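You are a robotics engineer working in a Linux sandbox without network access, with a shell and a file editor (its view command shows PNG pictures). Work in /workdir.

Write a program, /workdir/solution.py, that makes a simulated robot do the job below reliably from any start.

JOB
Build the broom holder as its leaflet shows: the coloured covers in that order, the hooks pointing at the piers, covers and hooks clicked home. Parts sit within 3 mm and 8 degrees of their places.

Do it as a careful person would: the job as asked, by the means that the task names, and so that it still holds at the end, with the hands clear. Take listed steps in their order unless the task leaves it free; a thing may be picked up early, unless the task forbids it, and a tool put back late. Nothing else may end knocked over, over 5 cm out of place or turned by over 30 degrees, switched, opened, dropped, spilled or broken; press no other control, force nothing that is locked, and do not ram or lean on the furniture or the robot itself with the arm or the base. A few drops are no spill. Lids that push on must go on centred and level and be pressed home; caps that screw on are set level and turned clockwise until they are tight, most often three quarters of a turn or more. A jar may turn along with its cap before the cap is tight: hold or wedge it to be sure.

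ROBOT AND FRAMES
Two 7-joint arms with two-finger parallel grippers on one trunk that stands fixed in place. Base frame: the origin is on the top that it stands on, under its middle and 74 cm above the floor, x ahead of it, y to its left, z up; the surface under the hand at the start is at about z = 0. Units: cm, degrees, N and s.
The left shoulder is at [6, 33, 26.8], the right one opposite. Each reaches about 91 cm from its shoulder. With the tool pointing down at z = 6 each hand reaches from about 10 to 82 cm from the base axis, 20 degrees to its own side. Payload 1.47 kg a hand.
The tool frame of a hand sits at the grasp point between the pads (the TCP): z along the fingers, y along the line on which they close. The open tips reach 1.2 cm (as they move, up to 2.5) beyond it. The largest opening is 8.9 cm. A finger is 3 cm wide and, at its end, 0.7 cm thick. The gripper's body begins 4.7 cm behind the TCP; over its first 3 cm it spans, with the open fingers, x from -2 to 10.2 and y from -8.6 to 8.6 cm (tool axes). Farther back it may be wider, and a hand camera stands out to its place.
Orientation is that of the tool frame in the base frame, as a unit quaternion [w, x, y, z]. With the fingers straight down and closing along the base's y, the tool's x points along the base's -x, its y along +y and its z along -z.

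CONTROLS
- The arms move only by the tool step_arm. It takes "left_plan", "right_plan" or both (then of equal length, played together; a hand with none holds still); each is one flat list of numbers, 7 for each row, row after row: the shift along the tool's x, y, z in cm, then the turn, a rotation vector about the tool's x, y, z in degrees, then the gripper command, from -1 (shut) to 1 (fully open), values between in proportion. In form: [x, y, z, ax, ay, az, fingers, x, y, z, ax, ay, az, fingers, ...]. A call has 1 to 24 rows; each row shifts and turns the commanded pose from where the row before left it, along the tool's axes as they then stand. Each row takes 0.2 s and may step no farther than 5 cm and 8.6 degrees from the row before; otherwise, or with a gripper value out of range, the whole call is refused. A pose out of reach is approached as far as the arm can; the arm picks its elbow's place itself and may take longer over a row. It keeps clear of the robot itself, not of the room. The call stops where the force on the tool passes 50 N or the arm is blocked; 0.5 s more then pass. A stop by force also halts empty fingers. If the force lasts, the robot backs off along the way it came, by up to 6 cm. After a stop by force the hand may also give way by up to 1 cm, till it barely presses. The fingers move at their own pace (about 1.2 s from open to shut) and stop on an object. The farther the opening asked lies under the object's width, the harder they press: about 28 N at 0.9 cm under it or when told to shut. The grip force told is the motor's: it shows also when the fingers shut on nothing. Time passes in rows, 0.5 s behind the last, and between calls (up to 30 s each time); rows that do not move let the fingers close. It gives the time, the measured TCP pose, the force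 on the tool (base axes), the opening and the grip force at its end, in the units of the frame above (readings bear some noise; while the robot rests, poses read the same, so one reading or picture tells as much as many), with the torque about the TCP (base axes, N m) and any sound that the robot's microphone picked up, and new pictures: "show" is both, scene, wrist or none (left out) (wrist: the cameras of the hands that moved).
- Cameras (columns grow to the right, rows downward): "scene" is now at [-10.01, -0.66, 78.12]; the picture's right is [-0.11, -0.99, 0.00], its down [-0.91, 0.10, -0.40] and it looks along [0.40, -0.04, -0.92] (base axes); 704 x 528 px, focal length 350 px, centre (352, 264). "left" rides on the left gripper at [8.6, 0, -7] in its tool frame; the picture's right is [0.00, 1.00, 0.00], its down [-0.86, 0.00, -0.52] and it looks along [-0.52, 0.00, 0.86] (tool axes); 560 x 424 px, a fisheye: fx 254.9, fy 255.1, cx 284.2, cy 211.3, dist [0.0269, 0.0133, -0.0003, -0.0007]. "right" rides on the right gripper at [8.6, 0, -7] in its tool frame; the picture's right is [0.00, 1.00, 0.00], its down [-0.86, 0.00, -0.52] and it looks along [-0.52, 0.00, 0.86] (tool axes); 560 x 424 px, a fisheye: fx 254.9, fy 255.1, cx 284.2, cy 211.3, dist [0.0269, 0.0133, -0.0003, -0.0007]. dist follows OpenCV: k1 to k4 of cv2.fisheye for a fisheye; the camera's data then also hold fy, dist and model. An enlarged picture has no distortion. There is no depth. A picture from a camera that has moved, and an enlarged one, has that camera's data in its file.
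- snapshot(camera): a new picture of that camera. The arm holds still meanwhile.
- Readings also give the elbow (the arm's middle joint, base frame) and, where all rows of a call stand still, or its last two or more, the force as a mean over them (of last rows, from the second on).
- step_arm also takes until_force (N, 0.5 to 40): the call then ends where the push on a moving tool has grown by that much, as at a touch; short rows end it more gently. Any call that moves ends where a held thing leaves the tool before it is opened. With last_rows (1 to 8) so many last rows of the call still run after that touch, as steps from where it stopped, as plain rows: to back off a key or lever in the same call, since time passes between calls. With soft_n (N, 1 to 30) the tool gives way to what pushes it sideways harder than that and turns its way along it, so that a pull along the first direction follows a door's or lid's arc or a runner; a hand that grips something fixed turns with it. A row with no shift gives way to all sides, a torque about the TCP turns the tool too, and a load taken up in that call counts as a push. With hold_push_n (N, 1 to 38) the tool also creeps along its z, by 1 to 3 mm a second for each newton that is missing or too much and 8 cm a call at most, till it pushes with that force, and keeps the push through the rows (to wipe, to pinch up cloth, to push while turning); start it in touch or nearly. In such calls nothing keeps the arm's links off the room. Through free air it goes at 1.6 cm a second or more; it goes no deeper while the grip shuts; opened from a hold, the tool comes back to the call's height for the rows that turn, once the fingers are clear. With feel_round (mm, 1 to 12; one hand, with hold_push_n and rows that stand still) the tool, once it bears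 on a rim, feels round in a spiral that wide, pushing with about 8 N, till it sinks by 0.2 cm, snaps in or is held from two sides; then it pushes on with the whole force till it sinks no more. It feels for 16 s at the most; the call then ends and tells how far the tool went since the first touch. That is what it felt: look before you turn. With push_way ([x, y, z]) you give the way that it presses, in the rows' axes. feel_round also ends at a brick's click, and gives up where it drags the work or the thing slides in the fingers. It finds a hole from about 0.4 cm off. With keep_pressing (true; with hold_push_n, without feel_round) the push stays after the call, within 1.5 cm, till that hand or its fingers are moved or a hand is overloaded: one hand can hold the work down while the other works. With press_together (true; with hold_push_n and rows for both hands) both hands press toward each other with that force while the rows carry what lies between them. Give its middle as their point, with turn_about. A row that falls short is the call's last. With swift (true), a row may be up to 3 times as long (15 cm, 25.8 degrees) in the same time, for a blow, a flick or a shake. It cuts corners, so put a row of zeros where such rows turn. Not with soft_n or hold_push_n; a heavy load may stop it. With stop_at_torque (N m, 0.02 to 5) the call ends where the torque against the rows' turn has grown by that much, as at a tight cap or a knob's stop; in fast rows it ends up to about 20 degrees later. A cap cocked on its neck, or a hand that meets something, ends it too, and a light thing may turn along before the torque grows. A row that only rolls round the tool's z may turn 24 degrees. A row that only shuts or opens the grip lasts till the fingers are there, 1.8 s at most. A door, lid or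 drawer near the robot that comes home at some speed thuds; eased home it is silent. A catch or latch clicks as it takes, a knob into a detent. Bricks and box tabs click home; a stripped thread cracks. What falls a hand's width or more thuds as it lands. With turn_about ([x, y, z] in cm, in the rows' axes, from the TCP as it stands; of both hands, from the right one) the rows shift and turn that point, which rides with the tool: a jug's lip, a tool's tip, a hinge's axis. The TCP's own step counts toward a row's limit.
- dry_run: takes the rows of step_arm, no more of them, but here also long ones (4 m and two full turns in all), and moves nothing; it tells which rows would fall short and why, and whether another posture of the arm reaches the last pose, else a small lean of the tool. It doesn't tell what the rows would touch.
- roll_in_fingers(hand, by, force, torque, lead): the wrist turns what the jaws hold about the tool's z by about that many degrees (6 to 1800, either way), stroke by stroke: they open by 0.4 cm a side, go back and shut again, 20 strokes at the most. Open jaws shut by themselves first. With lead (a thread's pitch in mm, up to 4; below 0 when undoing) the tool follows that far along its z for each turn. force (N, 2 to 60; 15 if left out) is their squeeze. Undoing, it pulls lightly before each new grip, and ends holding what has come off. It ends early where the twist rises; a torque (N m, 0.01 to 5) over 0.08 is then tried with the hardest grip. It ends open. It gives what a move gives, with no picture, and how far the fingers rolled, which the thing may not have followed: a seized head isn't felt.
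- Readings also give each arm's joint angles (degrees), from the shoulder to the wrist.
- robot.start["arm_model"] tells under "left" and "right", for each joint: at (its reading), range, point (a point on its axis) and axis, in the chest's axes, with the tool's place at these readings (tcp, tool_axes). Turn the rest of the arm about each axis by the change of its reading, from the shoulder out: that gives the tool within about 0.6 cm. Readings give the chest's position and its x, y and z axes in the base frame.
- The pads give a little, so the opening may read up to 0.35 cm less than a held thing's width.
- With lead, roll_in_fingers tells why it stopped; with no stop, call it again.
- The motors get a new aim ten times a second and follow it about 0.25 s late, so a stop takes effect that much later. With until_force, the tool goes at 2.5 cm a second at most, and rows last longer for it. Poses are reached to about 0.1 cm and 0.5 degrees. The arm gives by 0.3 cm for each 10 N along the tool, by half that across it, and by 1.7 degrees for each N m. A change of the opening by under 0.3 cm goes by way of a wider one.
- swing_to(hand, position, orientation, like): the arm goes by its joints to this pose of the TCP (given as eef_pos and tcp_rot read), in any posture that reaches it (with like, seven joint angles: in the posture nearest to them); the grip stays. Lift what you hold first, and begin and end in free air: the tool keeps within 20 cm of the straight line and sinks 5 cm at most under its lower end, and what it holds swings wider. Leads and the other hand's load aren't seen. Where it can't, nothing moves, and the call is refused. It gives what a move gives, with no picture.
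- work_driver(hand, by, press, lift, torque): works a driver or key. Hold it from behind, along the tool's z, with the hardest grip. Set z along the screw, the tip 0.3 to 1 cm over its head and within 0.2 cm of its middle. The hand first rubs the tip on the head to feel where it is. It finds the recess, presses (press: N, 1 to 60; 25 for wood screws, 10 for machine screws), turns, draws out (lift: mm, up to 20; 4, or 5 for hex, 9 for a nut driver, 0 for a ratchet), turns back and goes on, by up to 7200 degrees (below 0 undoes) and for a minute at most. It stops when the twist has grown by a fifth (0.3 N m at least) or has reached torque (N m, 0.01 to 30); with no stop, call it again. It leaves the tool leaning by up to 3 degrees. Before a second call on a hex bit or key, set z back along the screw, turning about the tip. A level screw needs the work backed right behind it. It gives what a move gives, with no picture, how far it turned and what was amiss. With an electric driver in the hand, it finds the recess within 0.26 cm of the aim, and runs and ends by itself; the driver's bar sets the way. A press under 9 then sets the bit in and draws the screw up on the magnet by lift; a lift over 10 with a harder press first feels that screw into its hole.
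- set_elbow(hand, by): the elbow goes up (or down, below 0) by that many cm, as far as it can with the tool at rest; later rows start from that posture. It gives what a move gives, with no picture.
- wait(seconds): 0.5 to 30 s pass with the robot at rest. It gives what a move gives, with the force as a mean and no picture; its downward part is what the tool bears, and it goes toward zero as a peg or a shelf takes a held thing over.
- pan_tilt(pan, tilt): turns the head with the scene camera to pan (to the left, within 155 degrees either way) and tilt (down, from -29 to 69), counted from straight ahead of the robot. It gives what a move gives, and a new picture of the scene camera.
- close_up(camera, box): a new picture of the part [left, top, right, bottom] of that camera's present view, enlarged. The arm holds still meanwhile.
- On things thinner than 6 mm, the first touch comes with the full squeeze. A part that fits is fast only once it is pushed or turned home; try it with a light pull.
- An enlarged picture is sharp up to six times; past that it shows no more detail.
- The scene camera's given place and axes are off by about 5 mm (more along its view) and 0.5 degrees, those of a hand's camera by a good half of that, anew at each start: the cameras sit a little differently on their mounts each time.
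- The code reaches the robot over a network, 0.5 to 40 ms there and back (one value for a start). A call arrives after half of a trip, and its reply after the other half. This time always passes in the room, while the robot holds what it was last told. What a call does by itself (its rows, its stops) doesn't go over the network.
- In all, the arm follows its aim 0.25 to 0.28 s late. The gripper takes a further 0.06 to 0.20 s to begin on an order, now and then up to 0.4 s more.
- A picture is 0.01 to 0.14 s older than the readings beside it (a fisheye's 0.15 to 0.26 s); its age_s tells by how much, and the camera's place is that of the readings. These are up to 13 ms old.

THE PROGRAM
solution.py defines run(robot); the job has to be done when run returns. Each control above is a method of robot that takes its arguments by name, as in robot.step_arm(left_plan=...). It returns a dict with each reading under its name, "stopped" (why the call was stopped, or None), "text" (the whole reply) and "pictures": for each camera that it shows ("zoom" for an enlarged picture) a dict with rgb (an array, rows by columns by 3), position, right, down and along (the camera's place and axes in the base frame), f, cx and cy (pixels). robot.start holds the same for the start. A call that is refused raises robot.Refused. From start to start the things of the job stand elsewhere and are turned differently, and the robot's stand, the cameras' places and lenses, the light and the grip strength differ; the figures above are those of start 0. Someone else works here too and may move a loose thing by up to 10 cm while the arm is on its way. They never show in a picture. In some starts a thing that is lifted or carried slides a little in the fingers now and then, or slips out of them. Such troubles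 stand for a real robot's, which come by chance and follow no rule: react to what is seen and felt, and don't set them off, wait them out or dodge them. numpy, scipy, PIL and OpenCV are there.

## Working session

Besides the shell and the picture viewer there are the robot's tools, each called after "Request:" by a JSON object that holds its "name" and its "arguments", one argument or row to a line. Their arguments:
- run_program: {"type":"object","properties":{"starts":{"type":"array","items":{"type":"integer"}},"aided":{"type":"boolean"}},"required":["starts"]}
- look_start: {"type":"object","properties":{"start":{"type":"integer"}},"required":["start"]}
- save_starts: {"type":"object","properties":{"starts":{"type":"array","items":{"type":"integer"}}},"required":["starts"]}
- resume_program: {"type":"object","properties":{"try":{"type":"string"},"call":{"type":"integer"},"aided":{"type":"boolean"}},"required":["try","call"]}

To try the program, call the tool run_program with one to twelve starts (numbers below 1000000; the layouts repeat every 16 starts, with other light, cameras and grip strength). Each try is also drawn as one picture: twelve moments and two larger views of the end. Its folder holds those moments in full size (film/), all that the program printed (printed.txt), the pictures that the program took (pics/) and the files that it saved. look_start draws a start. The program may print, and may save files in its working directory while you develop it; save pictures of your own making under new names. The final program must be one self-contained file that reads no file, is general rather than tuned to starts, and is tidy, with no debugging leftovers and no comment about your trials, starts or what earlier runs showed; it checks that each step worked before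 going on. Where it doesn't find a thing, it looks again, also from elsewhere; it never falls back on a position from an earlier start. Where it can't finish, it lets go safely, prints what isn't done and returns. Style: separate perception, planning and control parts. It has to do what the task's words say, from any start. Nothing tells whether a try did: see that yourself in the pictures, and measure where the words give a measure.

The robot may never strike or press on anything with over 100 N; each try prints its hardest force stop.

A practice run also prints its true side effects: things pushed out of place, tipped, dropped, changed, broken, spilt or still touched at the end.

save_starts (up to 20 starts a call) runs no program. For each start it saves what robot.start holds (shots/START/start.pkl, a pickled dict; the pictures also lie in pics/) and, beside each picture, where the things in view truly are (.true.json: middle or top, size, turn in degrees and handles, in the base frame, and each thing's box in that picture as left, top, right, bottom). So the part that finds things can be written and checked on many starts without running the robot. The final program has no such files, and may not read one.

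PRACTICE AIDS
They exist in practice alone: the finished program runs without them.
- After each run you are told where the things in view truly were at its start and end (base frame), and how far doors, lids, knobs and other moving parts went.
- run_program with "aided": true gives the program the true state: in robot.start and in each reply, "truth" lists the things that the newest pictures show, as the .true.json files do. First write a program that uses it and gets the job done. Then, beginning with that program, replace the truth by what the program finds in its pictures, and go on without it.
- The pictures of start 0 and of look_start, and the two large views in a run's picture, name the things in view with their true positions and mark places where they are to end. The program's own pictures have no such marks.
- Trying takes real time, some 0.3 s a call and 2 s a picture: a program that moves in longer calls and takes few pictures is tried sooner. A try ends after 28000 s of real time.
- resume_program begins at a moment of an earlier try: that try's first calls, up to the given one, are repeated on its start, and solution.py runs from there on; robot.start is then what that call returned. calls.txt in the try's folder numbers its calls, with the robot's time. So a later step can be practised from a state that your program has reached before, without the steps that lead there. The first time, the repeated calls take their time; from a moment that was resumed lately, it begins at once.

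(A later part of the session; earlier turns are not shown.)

```bash
cd /workdir; cat src/d_search.py
```

```text
# --------------------------------------------------------------------------
# Perception 2: colours, and finding things in a top view made of many pictures
# --------------------------------------------------------------------------

def ramp(value, zero, one):
    return np.clip((value - zero) / (one - zero), 0, 1)


def log_colours(view):
    """Log brightness, redness and blueness of every pixel."""
    red, green, blue = np.log(view.image + 4).transpose(2, 0, 1)
    return np.dstack([green, red - green, blue - green])


def open_pixels(view, solids=()):
    """Which pixels show neither the hand nor one of these solids."""
    coarse = np.mgrid[2:view.size[1]:4, 2:view.size[0]:4][::-1].transpose(1, 2, 0)
    pixels = coarse.reshape(-1, 2).astype(float)
    shut = view.hidden(view.screens + list(solids), pixels) | ~view.inside(pixels)
    shut = ndimage.binary_dilation(shut.reshape(coarse.shape[:2]), iterations=2)
    return cv2.resize((~shut).astype(np.float32), tuple(view.size), interpolation=cv2.INTER_NEAREST) * (1 - view.veil)


def learn_table_hue(views):
    """Set each camera's table hue from wide views, which mostly show the table."""
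    for source in {view.source for view in views}:
        hues = [log_colours(view)[open_pixels(view) > 0][::7, 1:] for view in views if view.source is source]
        hues = np.vstack(hues)
        source.table_hue = np.median(hues, 0)
        for radius in (0.1, 0.05, 0.05):
            source.table_hue = np.median(hues[np.linalg.norm(hues - source.table_hue, axis=1) < radius], 0)


class Tints:
    """A picture's colours relative to the table's, and how much (0 to 1) each pixel looks like a material."""

    TRAY_LIGHT, TRAY_HUE = -0.3, np.array([-0.18, 0.27])

    def __init__(self, view, screens=()):
        self.view, self.open = view, open_pixels(view, screens)
        colours = log_colours(view)
        hue = colours[..., 1:] - view.source.table_hue
        light = colours[..., 0]
        table, tray = ((np.linalg.norm(hue - h, axis=-1) < 0.06) & (self.open > 0) for h in (0, self.TRAY_HUE))
        levels = np.concatenate([light[table], light[tray] - self.TRAY_LIGHT, [np.median(light)]])
        self.light = (light - np.percentile(levels, 60)).astype(np.float32)
        self.red, self.blue = hue.astype(np.float32).transpose(2, 0, 1)

    def oddness(self):
        """How much each pixel differs from what is round it; steel has no colour of its own, but shows so."""
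        view = self.view
        shrink = min(1.0, 10 * (view.camera[2, 3] + 1) / view.lens.f[0])
        small = cv2.resize(view.image, None, fx=shrink, fy=shrink, interpolation=cv2.INTER_AREA)
        change = np.abs(np.log((small + 4) / (cv2.medianBlur(small.round().astype(np.uint8), 23) + 4.0))).mean(-1)
        return cv2.resize(ndimage.grey_closing(change, 4), tuple(view.size)).astype(np.float32)

    def of(self, material):
        light, red, blue = self.light, self.red, self.blue
        cool, grey = blue - red, np.hypot(red + 0.06, blue - 0.14)
        factors = {
            'tray': lambda: (ramp(cool, 0.24, 0.36), ramp(cool, 0.85, 0.7), ramp(blue, 0.05, 0.15)),
            'white': lambda: (ramp(light + 2 * blue, 0.15, 0.35), ramp(cool, 0.3, 0.2), ramp(light, -0.3, -0.1)),
            'wood': lambda: (ramp(red, 0.15, 0.3), ramp(blue, -0.05, -0.15), ramp(red + blue, -0.4, -0.2)),
            'black': lambda: (ramp(light + 4 * np.clip(grey, 0.02, 0.11), 0.02, -0.22), ramp(grey, 0.24, 0.14)),
            'dark': lambda: (ramp(light + 4 * np.clip(grey, 0.02, 0.16), 0.0, -0.4), ramp(cool + 0.2 * light, 0.32, 0.18),
                             ramp(red, 0.5, 0.3)),
            'steel': lambda: (ramp(self.oddness(), 0.03, 0.12),),
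            'red': lambda: (ramp(red, 0.3, 0.55), ramp(red + blue, 0.3, 0.5)),
            'yellow': lambda: (ramp(blue, -0.25, -0.45), ramp(red, -0.15, 0), ramp(red + blue, -0.1, -0.3)),
            'green': lambda: (ramp(red, -0.2, -0.4), ramp(blue, 0.1, 0)),
            'blue': lambda: (ramp(blue, 0.36, 0.48), ramp(light, -1.2, -0.9))}
        return functools.reduce(np.multiply, factors[material]())


class TopView:
    """The table from above, put together from many views."""

    STEP = 0.25
    CORNER, SIZE = np.array([-4.0, -74.0]), (304, 592)

    def __init__(self, views, screens):
        self.views = views
        self.tints = [Tints(view, screens) for view in views]
        self.cells = self.CORNER + self.STEP * np.moveaxis(np.indices(self.SIZE), 0, -1)

    def layers(self, z, *materials):
        """How much each cell at this height looks like each material; 0 where too few views show it."""
        points = np.dstack([self.cells, np.full(self.SIZE, z)]).astype(np.float32)
        total, weights = np.zeros((len(materials), *self.SIZE), np.float32), np.zeros(self.SIZE, np.float32)
        for tints in self.tints:
            pixels, ray = tints.view.project(points), points - tints.view.camera[:3, 3]
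            steep = (ray[..., 2] ** 2 / (ray ** 2).sum(-1)) ** 2
            weight = lookup(tints.open, pixels) * tints.view.inside(pixels) * steep
            total += [weight * lookup(tints.of(material), pixels) for material in materials]
            weights += weight
        return total / np.maximum(weights, 0.25)

    def footprint(self, solids, margin=0.0):
        """The cells under these solids, or within a margin of them."""
        mask = np.zeros(self.SIZE, np.uint8)
        for solid in solids:
            corners = np.round((solid.corners[:, :2] - self.CORNER) / self.STEP).astype(np.int32)
            cv2.fillConvexPoly(mask, cv2.convexHull(corners[:, ::-1].copy()), 1)
        return cv2.distanceTransform(1 - mask, cv2.DIST_L2, 3) * self.STEP <= margin

    def peaks(self, score, least, apart, most):
        """The cells of the highest scores, some cm apart."""
        score, found = score.copy(), []
        while len(found) < most and score.max() > least:
            found.append(np.unravel_index(score.argmax(), score.shape))
            score[np.linalg.norm(self.cells - self.cells[found[-1]], axis=-1) < apart] = -np.inf
        return found

    def rectangles(self, layer, half, border, yaws, most, least=0.3):
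        """Level poses at which a rectangle is filled by the layer and the border round it is not."""
        reach = int(np.hypot(*np.add(half, border)) / self.STEP) + 1
        window = self.STEP * np.moveaxis(np.mgrid[-reach:reach + 1, -reach:reach + 1], 0, -1)
        scores = []
        for yaw in yaws:
            out = (np.abs(window @ turn(Z, yaw)[:2, :2]) - half).max(-1)
            inner, outer = out < 0, (out >= 0) & (out < border)
            scores.append(cv2.filter2D(layer, -1, inner / inner.sum() - outer / outer.sum()))
        best = np.argmax(scores, 0)
        return [shift(*self.cells[cell], 0) @ turn(Z, yaws[best[cell]])
                for cell in self.peaks(np.max(scores, 0), least, 1.6 * min(half), most)]


def best_fit(views, shape, guesses, doubt, reaches, others=()):
    """The best of the fits from some guesses: its pose (None without guesses) and its share of edges seen."""
    fits = [fit_shape(views, shape, guess, doubt, reaches, others) for guess in guesses]
    return max(fits, key=lambda fit: fit[1], default=(None, 0.0))


def both_ways(poses):
    return [T @ turn(Z, angle) for T in poses for angle in (0, 180)]


def find_leaflet(top):
    strips = top.rectangles(top.layers(1.5, 'white')[0], (2.0, 21.0), 2.0, np.arange(-24, 25, 2), 3, 0.15)
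    guesses = [T @ shift(-2.5, 0, 0) for T in strips]
    return best_fit(top.views, LEAFLET, guesses, level_doubt(3, 0.05, 5), (2.0, 1.0, 0.5, 0.3))[0]


def align_rail(views, shape, T, radius):
    """The rail's pose near T, set by its outline and then by its details, and the share of the details' edges seen."""
    doubt, details = level_doubt(1, 0.001, 3), Shape(shape.solids, None, shape.marks[1:])
    T = fit_shape(views, shape, T, doubt, (0.6 * radius, 0.4))[0]
    T = fit_shape(views, shape, slid(views, details, T, radius), doubt, (0.4, 0.2, 0.1))[0]
    return T, fit_shape(views, details, T, doubt, (0.2,))[1]


def find_rail(top, shape=RAIL, last=None):
    """The rail's pose, or None; each view has its own vote on how it lies.

    A rail that was seen before has not been turned round, but what is fitted to it blurs its outline.
    """
    layer = top.layers(2.5, 'white', 'wood', *() if last is None else ('black', *COLOURS)).max(0)
    guesses = both_ways(top.rectangles(layer, (19.5, 4.8), 1.5, np.arange(0, 180, 3), 2, 0.2))
    if last is not None:
        guesses = [best_fit(top.views, shape, [T @ shift(*offset) for offset in grid(2.2, 3)], level_doubt(2, 0.001, 4),
                            (1.2, 0.6, 0.3))[0] for T in guesses + [last] if T[:3, 0] @ last[:3, 0] > 0]
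    votes = [sum(align_rail([view], shape, T, 2.0)[1] for view in top.views) for T in guesses]
    return align_rail(top.views, shape, guesses[np.argmax(votes)], 2.0)[0] if guesses else None


def find_trays(top):
    """The poses of the axles' tray and of the hooks' tray, or None."""
    guesses = top.rectangles(top.layers(1.2, 'tray')[0], TRAY_HALF, 1.5, np.arange(0, 180, 3), 2)
    if len(guesses) < 2:
        return None
    fits = [[best_fit(top.views, shape, both_ways([guess]), level_doubt(1, 0.005, 3), (0.8, 0.5, 0.3, 0.2))
             for guess in guesses] for shape in TRAYS]
    k = int(fits[1][1][1] + fits[0][0][1] < fits[1][0][1] + fits[0][1][1])
    return fits[0][k][0], fits[1][1 - k][0]


def read_leaflet(views, leaflet):
    """The covers' colours from left to right in the leaflet's plan view, or None."""
    step = 0.1
    cells = np.mgrid[27:41.5:step, 1.5:8:step, :1][..., 0].transpose(1, 2, 0)
    points = carry(leaflet @ SHEET, cells)
    total, weights = np.zeros((len(COLOURS), *cells.shape[:2])), np.zeros(cells.shape[:2])
    for view in views:
        tints, pixels = Tints(view), view.project(points)
        weight = lookup(tints.open, pixels) * view.inside(pixels) * view.scale(points.mean((0, 1))) ** 4
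        total += [weight * lookup(tints.of(colour), pixels) for colour in COLOURS]
        weights += weight
    maps = ndimage.gaussian_filter(total / np.maximum(weights, 1), (0, 0.3 / step, 0.3 / step))
    spots = np.array([cells[np.unravel_index(layer.argmax(), layer.shape)][:2] for layer in maps])
    order = np.argsort(spots[:, 0])
    in_a_row = np.ptp(spots[:, 1]) < 1.0 and np.diff(spots[order, 0]).min() > 1.2
    return [COLOURS[k] for k in order] if in_a_row and maps.max((1, 2)).min() > 0.25 else None


def find_cloths(top, free):
    """Hulls round the coloured patches that are too large to be covers."""
    coloured = (top.layers(1.0, *CLOTH_COLOURS).max(0) > 0.5) & free
    labels, count = ndimage.label(ndimage.binary_opening(coloured, iterations=2))
    patches = [top.cells[labels == k + 1] for k in range(count)]
    return [Solid([[*cell, z] for cell in patch[ConvexHull(patch).vertices] for z in (-9, CLOTH_Z)])
            for patch in patches if len(patch) * top.STEP ** 2 > 50]


def veil_cloth(view):
    """Leave out what a view shows of a cloth, which may hang over a part."""
    tints = Tints(view)
    view.veil = (np.max([tints.of(colour) for colour in CLOTH_COLOURS], 0) > 0.5).astype(np.float32)


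def long_streaks(layer, length):
    """The part of a layer that runs on straight for this many cells."""
    streaks = np.zeros_like(layer)
    for angle in np.radians(np.arange(0, 180, 6)):
        reach = np.round(length / 2 * np.array([np.cos(angle), np.sin(angle)])).astype(int)
        line = np.zeros((length + 1, length + 1), np.uint8)
        cv2.line(line, tuple((length // 2 - reach).tolist()), tuple((length // 2 + reach).tolist()), 1)
        streaks = np.maximum(streaks, cv2.morphologyEx(layer, cv2.MORPH_OPEN, line))
    return streaks


def find_spots(top, material, free, most):
    """Points at which something small of a material may be, the likeliest first."""
    heights = np.array([0.9, 1.6, 2.6, 3.6])
    layers = np.array([ndimage.gaussian_filter(top.layers(z, material)[0], 0.45 / top.STEP) for z in heights])
    score = (layers.max(0) + layers.mean(0)) / 2
    score -= long_streaks(score, 40)
    score *= free & (score == ndimage.maximum_filter(score, 5))
    return [np.append(top.cells[cell], np.average(heights, weights=layers[:, cell[0], cell[1]] ** 2))
            for cell in top.peaks(score, 0.18, 2.6, most)]


class Volume:
    """How much the space round a point looks like a material from all views at once."""

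    STEP, SIZE = 0.15, np.array([64, 64, 64])

    def __init__(self, views, material, point, others):
        self.corner = np.append(point[:2] - self.STEP * self.SIZE[:2] / 2, max(point[2] - 5, -0.3))
        self.points = self.corner + self.STEP * np.moveaxis(np.indices(self.SIZE), 0, -1)
        flat = self.points.reshape(self.SIZE[0], -1, 3)
        total, weights = np.zeros((2, *flat.shape[:2]))
        for view in views:
            tints, pixels = Tints(view), view.project(flat)
            weight = lookup(tints.open, pixels) * view.inside(pixels)
            total += weight * np.log(0.15 + 0.85 * lookup(cv2.blur(tints.of(material), (3, 3)), pixels))
            weights += weight
        values = np.exp(total / np.maximum(weights, 1)) * (weights > 1.5)
        self.values = values.reshape(self.SIZE).astype(np.float32)
        self.put(others, 0.35)
        self.values[self.points[..., 2] < -0.1] = -1

    def put(self, solids, value):
        self.values[Obstacles(solids).clearance(self.points, 0.1, table=False) < 0] = value

    def fill(self, axes, places, points):
        """The mean value at some points, for each of the axes (3 x 3) with each of its places."""
        world = (points @ axes.transpose(0, 2, 1))[:, None] + (places - self.corner)[..., None, :]
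        i, j, k = np.moveaxis(np.clip(np.rint(world / self.STEP).astype(np.int32), 0, self.SIZE - 1), -1, 0)
        return self.values[i, j, k].mean(-1)

    def poses(self, kind, most):
        """Some distinct poses in which a part fills the volume best, with how well they do."""
        core, body = core_and_body(kind.shape)
        lattice, values = self.points[8:-8:2, 8:-8:2, ::2].reshape(-1, 3), self.values[8:-8:2, 8:-8:2, ::2].ravel()
        places = lattice[np.argsort(-values)[:min(400, max((values > 0.6).sum(), 20))]]
        axes = distinct_turns(kind)
        coarse = np.vstack([self.fill(some, places[None], body[::len(body) // 32]) for some in np.array_split(axes, 12)])
        random, found = np.random.default_rng(0), []
        for k in np.argsort(-coarse.max(1))[:30]:
            R, place = axes[k], places[coarse[k].argmax()]
            for scale in (1, 1, 0.7, 0.5, 0.35, 0.25):
                spread = scale * random.normal(size=(80, 6)) * (np.arange(80) > 0)[:, None]
                Rs, moved = Rotation.from_rotvec(0.12 * spread[:, 3:]).as_matrix() @ R, place + 0.13 * spread[:, :3]
                fills = self.fill(Rs, moved[:, None], body)[:, 0]
                R, place = Rs[fills.argmax()], moved[fills.argmax()]
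            found.append((fills.max(), frame(*R.T, place) @ shift(*-core)))
        return distinct(kind, found, most)


def misfit(kind, A, B):
    """How far apart the middles of two poses of a part are, and by what angle they differ at the least."""
    traces = np.einsum('sij,ij->s', A[:3, :3] @ kind.symmetries[:, :3, :3], B[:3, :3])
    angle = np.degrees(np.arccos(np.clip((traces.max() - 1) / 2, -1, 1)))
    if len(kind.symmetries) > 4:
        angle = np.degrees(np.arccos(min(abs(A[:3, 2] @ B[:3, 2]), 1)))
    return np.linalg.norm(carry(A, kind.shape.middle) - carry(B, kind.shape.middle)), angle


def alike(kind, A, B, distance, angle):
    return (np.array(misfit(kind, A, B)) < (distance, angle)).all()


def distinct(kind, scored, most):
    """The best of some scored poses of a part, without those that are like a better one."""
    best = []
    for score, T in sorted(scored, key=lambda item: -item[0]):
        if len(best) < most and all(not alike(kind, T, other, 0.5, 20) for _, other in best):
            best.append((score, T))
    return best


@functools.lru_cache(maxsize=None)
def core_and_body(shape):
    """A point deep in the shape, and points just under its surface, counted from that point."""
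    points = [p + 0.1 * unit(solid.corners.mean(0) - p) for solid in shape.solids for p in [skin(solid, 0.5)]]
    core = shape.middle * Z
    return core, np.vstack(points) - core


@functools.lru_cache(maxsize=None)
def distinct_turns(kind):
    """Turns that come within about 15 degrees of every way in which the part can lie."""
    tips = [turn(Z, yaw) @ turn(X, tilt) for tilt in range(0, 181, 18)
            for yaw in np.arange(0, 360, 360 / max(round(20 * np.sin(np.radians(tilt))), 1))
            if tilt <= 90 or len(kind.symmetries) == 1]
    spins = range(0, 720 // max(len(kind.symmetries), 2), 20)
    return np.array([(tip @ turn(Z, spin))[:3, :3] for tip in tips for spin in spins])


FREE_DOUBT = [0.5, 0.5, 0.5, 12, 12, 12]


def axle_guesses(views, point, others, most=8):
    """Poses near a point in which an axle, standing or lying level, would have the edges that the views show."""
    around, offsets, found = Obstacles(others), grid(4.0, 55), []
    rests = [UPRIGHT] + [turn(Z, yaw) @ shift(0, 2.45, 0.4) @ turn(X, 90) for yaw in range(0, 180, 7)]
    for floor, rest in itertools.product((0.0, TRAY_FLOOR, PLATE_Z), rests):
        T = shift(*point[:2], floor) @ rest
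        axis = carry(T, np.outer([0.3, 1.4, 2.45, 3.5, 4.6], Z)) + offsets[:, None]
        free = around.clearance(axis, 1.0).min(1) > 0.25
        free &= around.clearance(axis[:, 2] * [1, 1, 0] + Z * (floor - 0.1), 1.0) < 0
        if free.any():
            shown = edges_shown(views, AXLE, T, offsets[free], 0.05, spacing=22.0)
            score = sum(np.log(np.minimum(strength, 0.07).mean(1) + 0.01) for strength, _ in shown) + np.zeros(free.sum())
            found += [(score[k], shift(*offsets[free][k]) @ T) for k in np.argsort(-score)[:6]]
    return [T for _, T in distinct(AXLES, found, most)]


def end_contrast(views, T, others):
    """How much better the views show an axle's ends than edges running on past them, as those of a rim do."""
    def share(pose, least):
        sightings = [Sighting(view, AXLE, pose, 0.1, others) for view in views]
        seen = np.concatenate([s.agreement(pose)[np.abs(s.points[:, 2] - AXLE.middle[2]) > least] for s in sightings])
        return seen.sum() / max(len(seen), 8)

    return share(T, 2.3) - max(share(T @ shift(0, 0, past), 0.0) for past in (-5.2, 5.2))


def likeliest_pose(views, volume, kind, point, others):
    """The pose in which a part explains the views best, with its merit: from about 1 up, the part is there."""
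    core, body = core_and_body(kind.shape)

    def judged(guess):
        T, share = fit_shape(views, kind.shape, guess, FREE_DOUBT, (0.3, 0.2, 0.1, 0.06), others)
        fill = volume.fill(T[None, :3, :3], carry(T, core)[None, None], body)[0, 0]
        free = Obstacles(others).clearance(carry(T, core + body), 1.0).min()
        may_be_in_hole = abs(T[2, 2]) > 0.97 and carry(T, kind.shape.corners)[:, 2].min() > -0.15
        merit = share + 0.5 * fill - max(-free - 0.15, 0) * (not may_be_in_hole) - 0.3 * max(free - 0.3, 0)
        return merit + (0.7 * (end_contrast(views, T, others) - 0.25) if kind is AXLES else 0), T

    guesses = [T for fill, T in volume.poses(kind, 5) if fill > 0.55]
    fits = [judged(T) for T in guesses + (axle_guesses(views, point, others) if kind is AXLES else [])]
    merit, T = max(fits, key=lambda fit: fit[0], default=(0, None))
    if merit > 0.65:
        variants = [turn(Z, angle) for angle in (-90, -55, -25, 25, 55, 90, 180) if kind is HOOKS]
        variants += [shift(0, 0, along) for along in (-1.0, -0.5, 0.5, 1.0) if kind is AXLES]
        fits += [judged(T @ variant) for variant in variants]
    return max(fits, key=lambda fit: fit[0], default=(0, None))


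def find_parts(views, kinds, material, point, others):
    """Yield the kind and pose of each part that lies in any way near a point, from views from several sides."""
    volume = Volume(views, material, point, others)
    while True:
        fits = [(*likeliest_pose(views, volume, kind, point, others), kind) for kind in kinds]
        merit, T, kind = max(fits, key=lambda fit: fit[0])
        if merit < (1.0 if kind is AXLES else 0.93):
            return
        yield kind, T
        others = others + placed(kind.shape.solids, T)
        volume.put([Solid(carry(T, kind.shape.middle + 1.15 * (kind.shape.corners - kind.shape.middle)))], 0)


def jaw_stiffness(tool, T, sideways, downward, angle):
    """How well a held part's pose is known: the jaws fix it, but for a slide along their faces and a turn between them."""
    x, y, z = tool[:3, :3].T
    swing = np.radians(np.cross(y, T[:3, 3] - carry(tool, (0, 0, 1.5))))
    modes = np.array([[*x * sideways, 0, 0, 0], [*z * sideways, 0, 0, 0], [*(y * y[2] - Z) * downward, 0, 0, 0],
                      [*swing * angle, *y * angle]])
    return np.linalg.inv(modes.T @ modes + np.diag(np.square([0.03] * 3 + [0.7] * 3)))


def find_load(view, kind, guess, touched_at=None):
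    """The pose of a part that may have slid in the fingers; touched_at is the height that a touch suggests for it.

    A slide shows only in the edges that run across the picture, so these alone are judged.  Of a slender part they
    tell just how far it has dropped, or of an axle whose height is known, how it has swung.
    """
    pivot, y = view.tool @ shift(0, 0, 1.5), view.tool[:3, 1]
    slender, down = kind in (AXLES, HOOKS), y * y[2] - Z
    swings = not slender or kind is AXLES and touched_at is not None
    drops, asides = np.array(list(itertools.product(np.arange(-8, 40) / 20, [0] if slender else np.arange(-6, 7) * 0.075))).T
    moves = np.outer(drops, down) + np.outer(asides, np.cross(y, down))
    costs = 0.06 * np.abs(drops) + 0.1 * np.minimum(np.abs(drops), 0.3) + 0.3 * np.abs(asides)
    plain, found = 0.06 if kind is AXLES else 0.6, []
    for angle in range(-24, 25, 3) if swings else [0]:
        T = pivot @ turn(Y, angle) @ inverse(pivot) @ guess
        for strength, normals in edges_shown([view], kind.shape, T, moves, 0.03, spacing=5.0):
            across = normals[:, 1] ** 2
            merits = np.sqrt(np.minimum(strength / plain, 1)) @ across / max(across.sum(), 5) - costs - 0.01 * abs(angle)
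            if touched_at is not None:
                merits -= np.clip(np.abs(T[2, 3] + moves[:, 2] - touched_at), 0.1, 0.6)
            found.append((merits.max(), shift(*moves[merits.argmax()]) @ T))
    T = max(found, key=lambda fit: fit[0], default=(0, guess))[1]
    return fit_shape([view], kind.shape, T, jaw_stiffness(view.tool, T, 0.03, 0.1, 0.7 if slender else 2), (0.1, 0.06))[0]
```

```bash
cd /workdir; cat src/e_world.py src/i_scout.py; cat dev/k4.py dev/lib.py dev/exp14.py
```

```text
# --------------------------------------------------------------------------
# Perception 3: what is known of the table
# --------------------------------------------------------------------------

@dataclass(eq=False)
class Part:
    """A loose part and its pose, or a fitted one and its pose in the rail's frame."""

    kind: Kind
    pose: np.ndarray
    colour: str = ''

    @property
    def name(self):
        return f'{self.colour} {self.kind.name}'.strip()

    @property
    def material(self):
        return self.colour or ('steel' if self.kind is AXLES else 'black')

    @property
    def middle(self):
        return carry(self.pose, self.kind.shape.middle)

    @property
    def solids(self):
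        return placed(self.kind.shape.solids, self.pose)


class World:
    """The poses of everything on the table."""

    def __init__(self, arms):
        self.fixtures = HEAD_STAND + [solid for arm in arms for solid in arm.column]
        self.keep_outs = [arm.keep_out for arm in arms]
        self.leaflet = self.rail = self.order = None
        self.trays, self.cloths, self.loose, self.fitted = [], [], [], []

    def seats_for(self, kind, colour=''):
        """The empty seats for such a part, in the rail's frame."""
        taken = [part.pose for part in self.fitted if part.kind is kind]
        return [seat for k, seat in enumerate(kind.seats)
                if (not colour or self.order[k] == colour) and all(gap(seat, T)[0] > 2 for T in taken)]

    def lacking(self, kind, colour=''):
        """How many more such parts are needed than are known."""
        return len(self.seats_for(kind, colour)) - sum(part.kind is kind and part.colour == colour for part in self.loose)

    def sought(self, material):
        """The kinds of this material of which parts are lacking."""
        return [kind for kind in MATERIALS[material][1] if self.lacking(kind, material * (kind is COVERS)) > 0]

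    def add(self, part):
        """Note a part, unless it is not needed or is known already; one that sits in a seat counts as fitted."""
        known = self.lying() + placed([s for other in self.fitted if other.kind is part.kind for s in other.solids], self.rail)
        if self.lacking(part.kind, part.colour) <= 0 or any(solid.clearance(part.middle) < 0.3 for solid in known):
            return
        seats = [seat for seat in self.seats_for(part.kind, part.colour) if alike(part.kind, part.pose, self.rail @ seat, 0.25, 6)]
        if seats:
            self.fitted.append(Part(part.kind, seats[0], part.colour))
        else:
            self.loose.append(part)

    def room(self):
        """The walls, the shelf and the leaflet; till that is found, it is taken to stand as near as it can."""
        if self.leaflet is None:
            anywhere = Solid([[x, y, z] for x, z in ((0, 0), (15, 26), (20, 26), (20, 0)) for y in (-90, 90)])
            return placed(ROOM + [anywhere], shift(42, 14, 0))
        return placed(ROOM + LEAFLET.solids, self.leaflet)

    def tall_things(self):
        """All that stands up from the table, but for the job's things."""
        return self.fixtures + [solid for solid in self.room() if solid.corners[:, 2].min() < 10]

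    def assembly(self):
        """The rail with all that is fitted to it, as one shape."""
        tops = [(carry(part.pose, COVER_TOP), Z, 0) for part in self.fitted if part.kind is COVERS]
        return Shape(RAIL.solids + [solid for part in self.fitted for solid in part.solids], None, RAIL.marks + tops)

    def on_rail(self, without=None):
        return placed([solid for part in self.fitted if part is not without for solid in part.solids], self.rail)

    def lying(self, without=None):
        return [solid for part in self.loose if part is not without for solid in part.solids]

    def furnishings(self):
        return [solid for shape, T in zip((RAIL, *TRAYS), (self.rail, *self.trays)) for solid in placed(shape.solids, T)]

    def solids(self, without=None):
        """Everything hard whose shape is known."""
        return self.tall_things() + self.furnishings() + self.on_rail(without) + self.lying(without)

    def near(self, point, radius, without=None):
        """The solids that come within a radius of a point."""
        return [solid for solid in self.solids(without) if solid.clearance(point) < radius]

    def floor(self, point):
        """The height of the rail's plate, of the tray's floor or of the table under a point."""
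        levels = [(self.rail, PLATE_HALF, PLATE_Z)] + [(T, TRAY_HALF, TRAY_FLOOR) for T in self.trays]
        return next((z for T, half, z in levels if (np.abs(carry(inverse(T), point)[:2]) < half).all()), 0.0)

    def fallen(self, part):
        """The part about where it lands if it falls straight down."""
        return Part(part.kind, shift(0, 0, self.floor(part.middle) + 1.8 - part.middle[2]) @ part.pose, part.colour)

    def in_cloth(self, points):
        """How deep the points lie in a cloth's hull; below 0, how far from it, up to 6 cm."""
        return -Obstacles(self.cloths).clearance(points, 6.0, table=False)

    def behind_cloth(self, point, eyes):
        """For each of the eyes, how much (0 to 1) a cloth is in the way of its sight of a point."""
        return (self.in_cloth(point + np.arange(1, 5)[:, None, None] * unit(eyes - point)) > 0).mean(0)

    def allow_for_cloth(self, views, point, material):
        if material not in CLOTH_COLOURS and self.in_cloth(point) > -5:
            for view in views:
                veil_cloth(view)

    def open_table(self, top):
        """The cells of a top view, away from its rear edge, on which no known part and nothing tall is."""
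        taken = top.footprint(self.tall_things() + self.lying(), 1.2) | top.footprint(self.on_rail(), 0.5)
        return ~taken & (top.cells[..., 0] > top.CORNER[0] + 2)

    def hiding_places(self, top, material):
        """Points round which a lacking part of this material may be, the likeliest first."""
        free = self.open_table(top)
        if material != 'steel':
            return find_spots(top, material, free, 10)
        busy = [solid for solid in self.furnishings() if solid.corners[:, 2].max() > TRAY_RIM + 0.1] + self.cloths
        along_rail = list(carry(self.rail, [(x, 0, 4.5) for x in range(-18, 19, 6)]))
        along_rack = list(carry(self.trays[0], [(RACK_X, y, 2.5) for y in (-4.4, 4.4)]))
        return find_spots(top, material, free & ~top.footprint(busy, 1.0), 4) + along_rack + along_rail

    def take_stock(self, top):
        """Find the cloths, the parts that still lie where they were, and those that stand as they are laid out."""
        before, self.loose = self.loose, []
        self.cloths = find_cloths(top, self.open_table(top) & ~top.footprint(self.furnishings()))
        for part in before:
            T, share = fit_shape(top.views, part.kind.shape, part.pose, level_doubt(0.1, 0.02, 2), (0.25, 0.15))
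            if share > 0.4 and gap(T, part.pose)[0] < 0.3:
                self.add(part)
        self.add_level(top.views, AXLES, [self.trays[0] @ shift(RACK_X, y, 0) for y in RACK_AXLE_YS], 0.3)
        for colour, layer in zip(COLOURS, top.layers(1.2, *COLOURS)):
            guesses = top.rectangles(layer * self.open_table(top), (2.4, 1.9), 1.0, np.arange(0, 180, 10), 4, 0.2)
            self.add_level(top.views, COVERS, guesses, 1.0, colour)
        spots = find_spots(top, 'black', self.open_table(top), 16)
        self.add_level(top.views, ROLLERS, [shift(*spot[:2], 0) for spot in spots], 1.0)

    def add_level(self, views, kind, guesses, radius, colour=''):
        """Note the parts that stand level within a radius of some guesses."""
        fits = []
        for guess in guesses:
            guess = slid(views, kind.shape, shift(0, 0, self.floor(guess[:3, 3])) @ guess, radius)
            fits.append(fit_shape(views, kind.shape, guess, level_doubt(radius, 0.01, 8), (0.5 * radius, 0.3, 0.2)))
        for T, share in sorted(fits, key=lambda fit: -fit[1]):
            if share > 0.48:
                self.add(Part(kind, T, colour))


# --------------------------------------------------------------------------
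# Control 2: getting about and looking
# --------------------------------------------------------------------------

class Scout:
    """Moves the hands through free air, one at a time, and keeps the knowledge of the table up to date."""

    # Camera place, heading and lean of the left hand's wide views; the right hand's are their mirror image.
    SURVEY = ((22, 47, 32, 140, 13), (38, 52, 33, 60, 13), (42, 32, 33, 0, 13),
              (42, 8, 35, -15, 25), (22, 24, 32, -140, 13), (22, 3, 33, -160, 13))
    ASIDE = ((0, 0, 0), (-2, 4, -3), (1, -4, -4), (-4, 0, 2))

    def __init__(self, robot):
        self.link = Link(robot)
        self.hands = [Hand(self.link, name) for name in ('left', 'right')]
        self.world = World([hand.arm for hand in self.hands])
        self.busy, self.calibrated, self.surveys = list(self.hands), False, 0

    # ---- getting about

    def rise(self, hand, pace=2.0):
        """Lift the hand straight up to its travelling height."""
        lowest = carry(hand.tool, hand.riders())[:, 2].min()
        if lowest < CRUISE - 1.5:
            hand.glide(shift(0, 0, CRUISE - lowest) @ hand.aim, pace)

    def go(self, hand, goal, posture=None):
        """Bring a hand to a pose in free air, with the other hand out of its way; tells whether it got there."""
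        for other in [other for other in self.busy if other is not hand]:
            self.park(other)
        self.busy = [hand]
        return self.fly(hand, goal, posture)

    def fly(self, hand, goal, posture=None):
        self.rise(hand)
        air = airspace(self.world, hand)
        if posture is None and air.least(goal[None], hand.riders(), 3.0)[0] > 2.0:
            posture = next((q for _, _, (q,) in in_reach(hand, [[goal]], [0.0], self.world)), None)
        return posture is not None and (hand.travel(goal, posture, air) or hand.retreat(air) and hand.travel(goal, posture, air))

    def park(self, hand):
        for x, y in ((14, 72), (22, 67), (30, 62), (34, 57)):
            if self.fly(hand, shift(x, hand.side * y, 30) @ facing_down(hand.side * 80)):
                break
        self.busy = [other for other in self.busy if other is not hand]

    def look(self, hand, point, radius, count, distance=20.0, taken=()):
        """Views of a point from several sides: enlarged to a radius round it, or whole if that is None."""
        views = []
        for _ in range(count):
            for pose, posture in itertools.islice(look_poses(hand, self.world, point, distance, [*taken, *views]), 6):
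                if self.go(hand, pose, posture):
                    views.append(hand.view(point, radius) if radius else hand.view())
                    break
        return views

    def nearest_first(self, point):
        """The hands, with the one first that is better placed for a point."""
        return sorted(self.hands, key=lambda hand: np.linalg.norm(point - hand.arm.foot) - 25 * (hand in self.busy))

    # ---- finding things

    def wide_views(self, hand):
        """Whole pictures of the hand's side of the table, from other places at each survey."""
        views, aside = [], self.ASIDE[(self.surveys - 1) % len(self.ASIDE)]
        for x, y, z, camera_heading, lean in self.SURVEY:
            place = np.array([x, hand.side * y, z]) + aside
            if self.go(hand, camera_at(hand, place, facing_down(hand.side * camera_heading, lean))):
                views.append(hand.view())
        return views

    def rail_views(self, hand):
        """Enlarged views of the rail from all sides."""
        views = []
        for x in (0, -8, 8, 0):
            views += self.look(hand, carry(self.world.rail, (x, 0, PLATE_Z)), 14, 1, 26.0, views)
        return views

    def first_survey(self):
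        """Find the leaflet, the rail and the trays, and fit the cameras to them; gives the wide views."""
        world, taken = self.world, {hand: self.wide_views(hand) for hand in self.hands}
        wide = [view for views in taken.values() for view in views]
        learn_table_hue(wide)
        world.leaflet = seen(find_leaflet(TopView(wide, world.fixtures)), 'leaflet')
        top = TopView(wide, world.tall_things())
        world.rail = seen(find_rail(top), 'rail')
        for hand in self.hands[::-1]:
            taken[hand] += self.rail_views(hand)
            starts = [align_rail([view], RAIL, world.rail, 2.0)[:1] for view in taken[hand]]
            (world.rail,), share = calibrate(taken[hand], [RAIL], [world.rail], starts)
            if share < 0.55:
                raise Setback('the rail does not match its pictures')
        trays = seen(find_trays(top), 'trays')
        for views in taken.values():
            (world.rail, *trays), _ = calibrate(views, [RAIL, *TRAYS], [world.rail, *trays])
        self.calibrated = True
        return wide

    def survey(self):
        """Look over the whole table with both hands, and find everything anew."""
        world = self.world
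        self.surveys += 1
        views = [view for hand in self.hands for view in self.wide_views(hand)] if self.calibrated else self.first_survey()
        world.leaflet = fit_shape(views, LEAFLET, world.leaflet, level_doubt(1, 0.05, 2), (0.8, 0.4, 0.2))[0]
        world.order = world.order or seen(read_leaflet(views, world.leaflet), 'order of the covers')
        top = TopView(views, world.tall_things())
        world.rail, share = align_rail(views, world.assembly(), world.rail, 1.0)
        if share < 0.45:
            world.rail = seen(find_rail(top, world.assembly(), world.rail), 'rail')
        world.trays = seen(find_trays(top), 'trays')
        world.take_stock(top)
        self.complete_stock(top)

    def complete_stock(self, top):
        """Look closely at the places where the parts may be that are still lacking."""
        world = self.world
        for material in MATERIALS:
            for spot in world.hiding_places(top, material) if world.sought(material) else ():
                if world.sought(material) and not any(solid.clearance(spot) < 1.8 for solid in world.lying()):
                    self.inspect(spot, material)

    def inspect(self, point, material):
        """Look at a spot from all sides, and note the lacking parts of this material that lie there."""
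        world, views = self.world, []
        for hand in self.nearest_first(point):
            if len(views) < 3:
                views += self.look(hand, point, 5.5, 4 - len(views), taken=views)
        world.allow_for_cloth(views, point, material)
        if len(views) > 1 and world.sought(material):
            for kind, T in find_parts(views, world.sought(material), MATERIALS[material][0], point, world.near(point, 10)):
                world.add(Part(kind, T, material * (kind is COVERS)))
                if not world.sought(material):
                    break

    def sight_rail(self, hand):
        """Measure where the rail is now; gives the move by which it was off."""
        world = self.world
        rail, share = align_rail([hand.view()], world.assembly(), world.rail, 0.8)
        if share < 0.52:
            views = self.look(hand, world.rail[:3, 3], None, 3, 30.0)
            world.rail = seen(find_rail(TopView(views, world.tall_things()), world.assembly(), world.rail), 'rail')
            raise Setback('the rail was not where it had been')
        move, world.rail = rail @ inverse(world.rail), rail
        return move

    def begin(self):
        """Draw both hands up and back, away from the leaflet."""
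        for hand in self.hands:
            x, y, z = hand.tool[:3, 3]
            hand.glide(shift(min(38 - x, 0), 0, max(29 - z, 0)) @ hand.aim, 4.0)


def seen(finding, name):
    if finding is None:
        raise Setback(f'the {name} could not be made out')
    return finding


exec(open('/workdir/dev/q1.py').read().split("if __name__")[0])
def hands_of(L):
    hands=[FakeHand(L.d['start'],n) for n in ('right','left')]
    for h in hands: h.camera=type('C',(),dict(mount=L.d['hands'][h.name]['mount']))
    return hands
def report(w,hands,part,n=2):
    print(part.name,part.middle,part.pose[:3,2])
    for name,site in (('seat',seat_site(w,part)),('up',resting_site(w,hands,part,part.kind.rests[:1])),('other',resting_site(w,hands,part,part.kind.rests[1:]))):
        t=time.time(); k=0
        for h,g,path,q in itertools.islice(plan_picks(hands,part.kind,lying_site(w,part),site),n):
            print('  ',name,h.name,g.width,round(g.cost,2),path[1][:3,3],'r %.1f'%np.linalg.norm(path[1][:2,3]-hands[0].arm.foot[:2]),path[1][:3,2],q[1].round()); k+=1
        print('  ',name,round(time.time()-t,1))
        if k: break
if __name__=='__main__':
  for run in ('024_start235','024_start236','020_start233','020_start234'):
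    L=Log(run); w=L.world(); hands=hands_of(L)
    for part in w.loose:
        if part.kind is HOOKS and np.linalg.norm(part.middle-hands[0].arm.foot)<15: report(w,hands,part)
import glob,pickle,sys,time,os
for f in sorted(glob.glob('/workdir/src/*.py')): exec(compile(open(f).read(),f,'exec'))
def q2T(q,p):
    T=shift(*p); T[:3,:3]=Rotation.from_quat([q[1],q[2],q[3],q[0]]).as_matrix(); return T
def draw(view,items,crop=None,size=400,gain=1.0,others=()):
    """items: list of (shape,T); crop: (point, half width cm)"""
    im=np.clip(255*(view.image/255)**(1/gain),0,255).astype(np.uint8)[:,:,::-1].copy()
    if crop is not None:
        c=view.project(np.array(crop[0],float)); w=crop[1]*view.scale(np.array(crop[0],float))
    else: c=view.size/2; w=view.size[0]/2
    s=size/2/w
    M=np.array([[s,0,size/2-s*c[0]],[0,s,size/2-s*c[1]]])
    im=cv2.warpAffine(im,M,(size,size),flags=cv2.INTER_CUBIC)
    for shape,T in items:
        P,n,c_=expected_edges(view,shape,T,others,spacing=max(1.5,4/s))
        for u in view.project(carry(T,P))@M[:,:2].T+M[:,2]:
            x,y=int(round(u[0])),int(round(u[1]))
            if 0<=x<size and 0<=y<size: im[y,x]=(0,255,0); im[y,max(x-1,0)]=(0,255,0)
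    return im
def sheet(ims,cols,path='pics/a.png'):
    ims=list(ims)
    while len(ims)%cols: ims.append(np.zeros_like(ims[0]))
    cv2.imwrite(path,np.vstack([np.hstack(ims[i:i+cols]) for i in range(0,len(ims),cols)]))
np.set_printoptions(precision=3,suppress=True,linewidth=200)
def source(pic,mount):
    c=HandCamera(pic,np.eye(4)); c.mount=mount; return c
def survey(run):
    d=pickle.load(open(sorted(glob.glob(f'/workdir/runs/*{run}/survey.pkl'))[-1],'rb')); m={}
    vs=[]
    for v in d['views']:
        w=View(v['pic'],v['tool'],m.setdefault(v['hand'],source(v['pic'],v['mount'])),placed(finger_solids(v['width'])+PALM[:1],v['tool'])); w.hand=v['hand']; vs.append(w)
    return vs,d
def truth(layout):
    import json
    seen={}
    for c in ['scene','left','right']:
        for t in json.load(open(f'/workdir/shots/{layout%16}/pics/000_{c}.true.json'))['things']: seen[(t['name'],tuple(t['centre']))]=t
    return list(seen.values())
KINDS={k.name:k for k in (AXLES,ROLLERS,COVERS,HOOKS)}
class Log:
    def __init__(self,run):
        self.dir=sorted(glob.glob(f'/workdir/runs/*{run}/log.pkl'))[-1]; self.d=d=pickle.load(open(self.dir,'rb')); self.events=d['events']; self.src={}
    def view(self,k):
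        v=self.d['views'][k]; pic=dict(v['pic'],rgb=cv2.imdecode(v['png'],1)); h=self.d['hands'][v['hand']]
        if v['hand'] not in self.src:
            p0=next(x for x in self.d['views'] if x['hand']==v['hand'])
            self.src[v['hand']]=source(dict(p0['pic'],rgb=np.zeros((424,560,3))),h['mount']); self.src[v['hand']].table_hue=h['hue']
        tool=shift(*(h['offset']-v['offset']))@v['tool']
        w=View(pic,tool,self.src[v['hand']],placed(finger_solids(v['width'])+PALM[:1],tool)); w.index=k; w.hand=v['hand']; w.point=v['point']; w.tag=v['tag']; w.width=v['width']; return w
    def tagged(self,tag): return [self.view(k) for k,v in enumerate(self.d['views']) if v['tag']==tag]
    def tags(self): return list(dict.fromkeys(v['tag'] for v in self.d['views']))
    def world(self,st=None):
        st=st or (self.events[0][1] if isinstance(self.events[0],tuple) else next(e for e in self.events if e['name']=='survey')['after']); s=self.d['start']
        w=World([Arm(s,'left'),Arm(s,'right')])
        w.rail,w.leaflet,w.trays,w.order=st['rail'],st['leaflet'],st['trays'],list(COLOURS); w.cloths=[Solid(c) for c in st['cloths']]
        w.loose=[Part(KINDS[n],T,c) for n,T,c in st['loose']]; w.fitted=[Part(KINDS[n],T,c) for n,T,c in st['fitted']]
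        return w
# fault injection: drop axles over tray / table, really flip a cover
LIMIT[:]=[1600,4000]
DONE=Counter()
def let_slip(hand):
    say('INJECT drop',hand.load.name,hand.tool[:3,3])
    for c in (2*(hand.width+1.5)/8.9-1,-1): hand.link.call('step_arm',**{hand.name+'_plan':[0,0,0,0,0,0,c]})
    hand.at_rest=False; hand.check_load()
_ins=Job.insert
def insert(self,hand):
    k=hand.load.kind; DONE[k.name]+=1
    if k is AXLES and DONE['axle'] in (1,4):
        move=shift(*(unit((self.world.rail[:3,3]-hand.aim[:3,3])*[1,1,0])*(3 if DONE['axle']==1 else 14)))
        hand.glide(move@hand.aim@turn(Y,-25),4.0); let_slip(hand)
    if k is HOOKS and DONE['hook']==2:
        self.deliver(hand,seat_site(self.world,hand.load)); hand.glide(shift(*self.world.rail[:3,1]*1.0)@hand.aim); let_slip(hand)
    return _ins(self,hand)
Job.insert=insert
_fetch=Job.fetch
def fetch(self,kind):
    w=self.world; DONE['f'+kind.name]+=1
    if kind is COVERS and DONE['fcover']==1:
        S=COVERS.symmetries; COVERS.symmetries=S[:2]
        try:
            for part in [p for p in w.loose if p.kind is COVERS]:
                if part.pose[2,2]<0: part.pose=part.pose@S[2]
                site=resting_site(w,self.hands,part,((turn(X,116),0),(turn(Y,116),0)))
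                plan=self.approach(part,site)
                if plan:
                    say('INJECT flip',part.name); self.pick(part,*plan); return self.put_down(plan[0],site)
            say('INJECT no flip plan')
        finally: COVERS.symmetries=S
    return _fetch(self,kind)
Job.fetch=fetch
```

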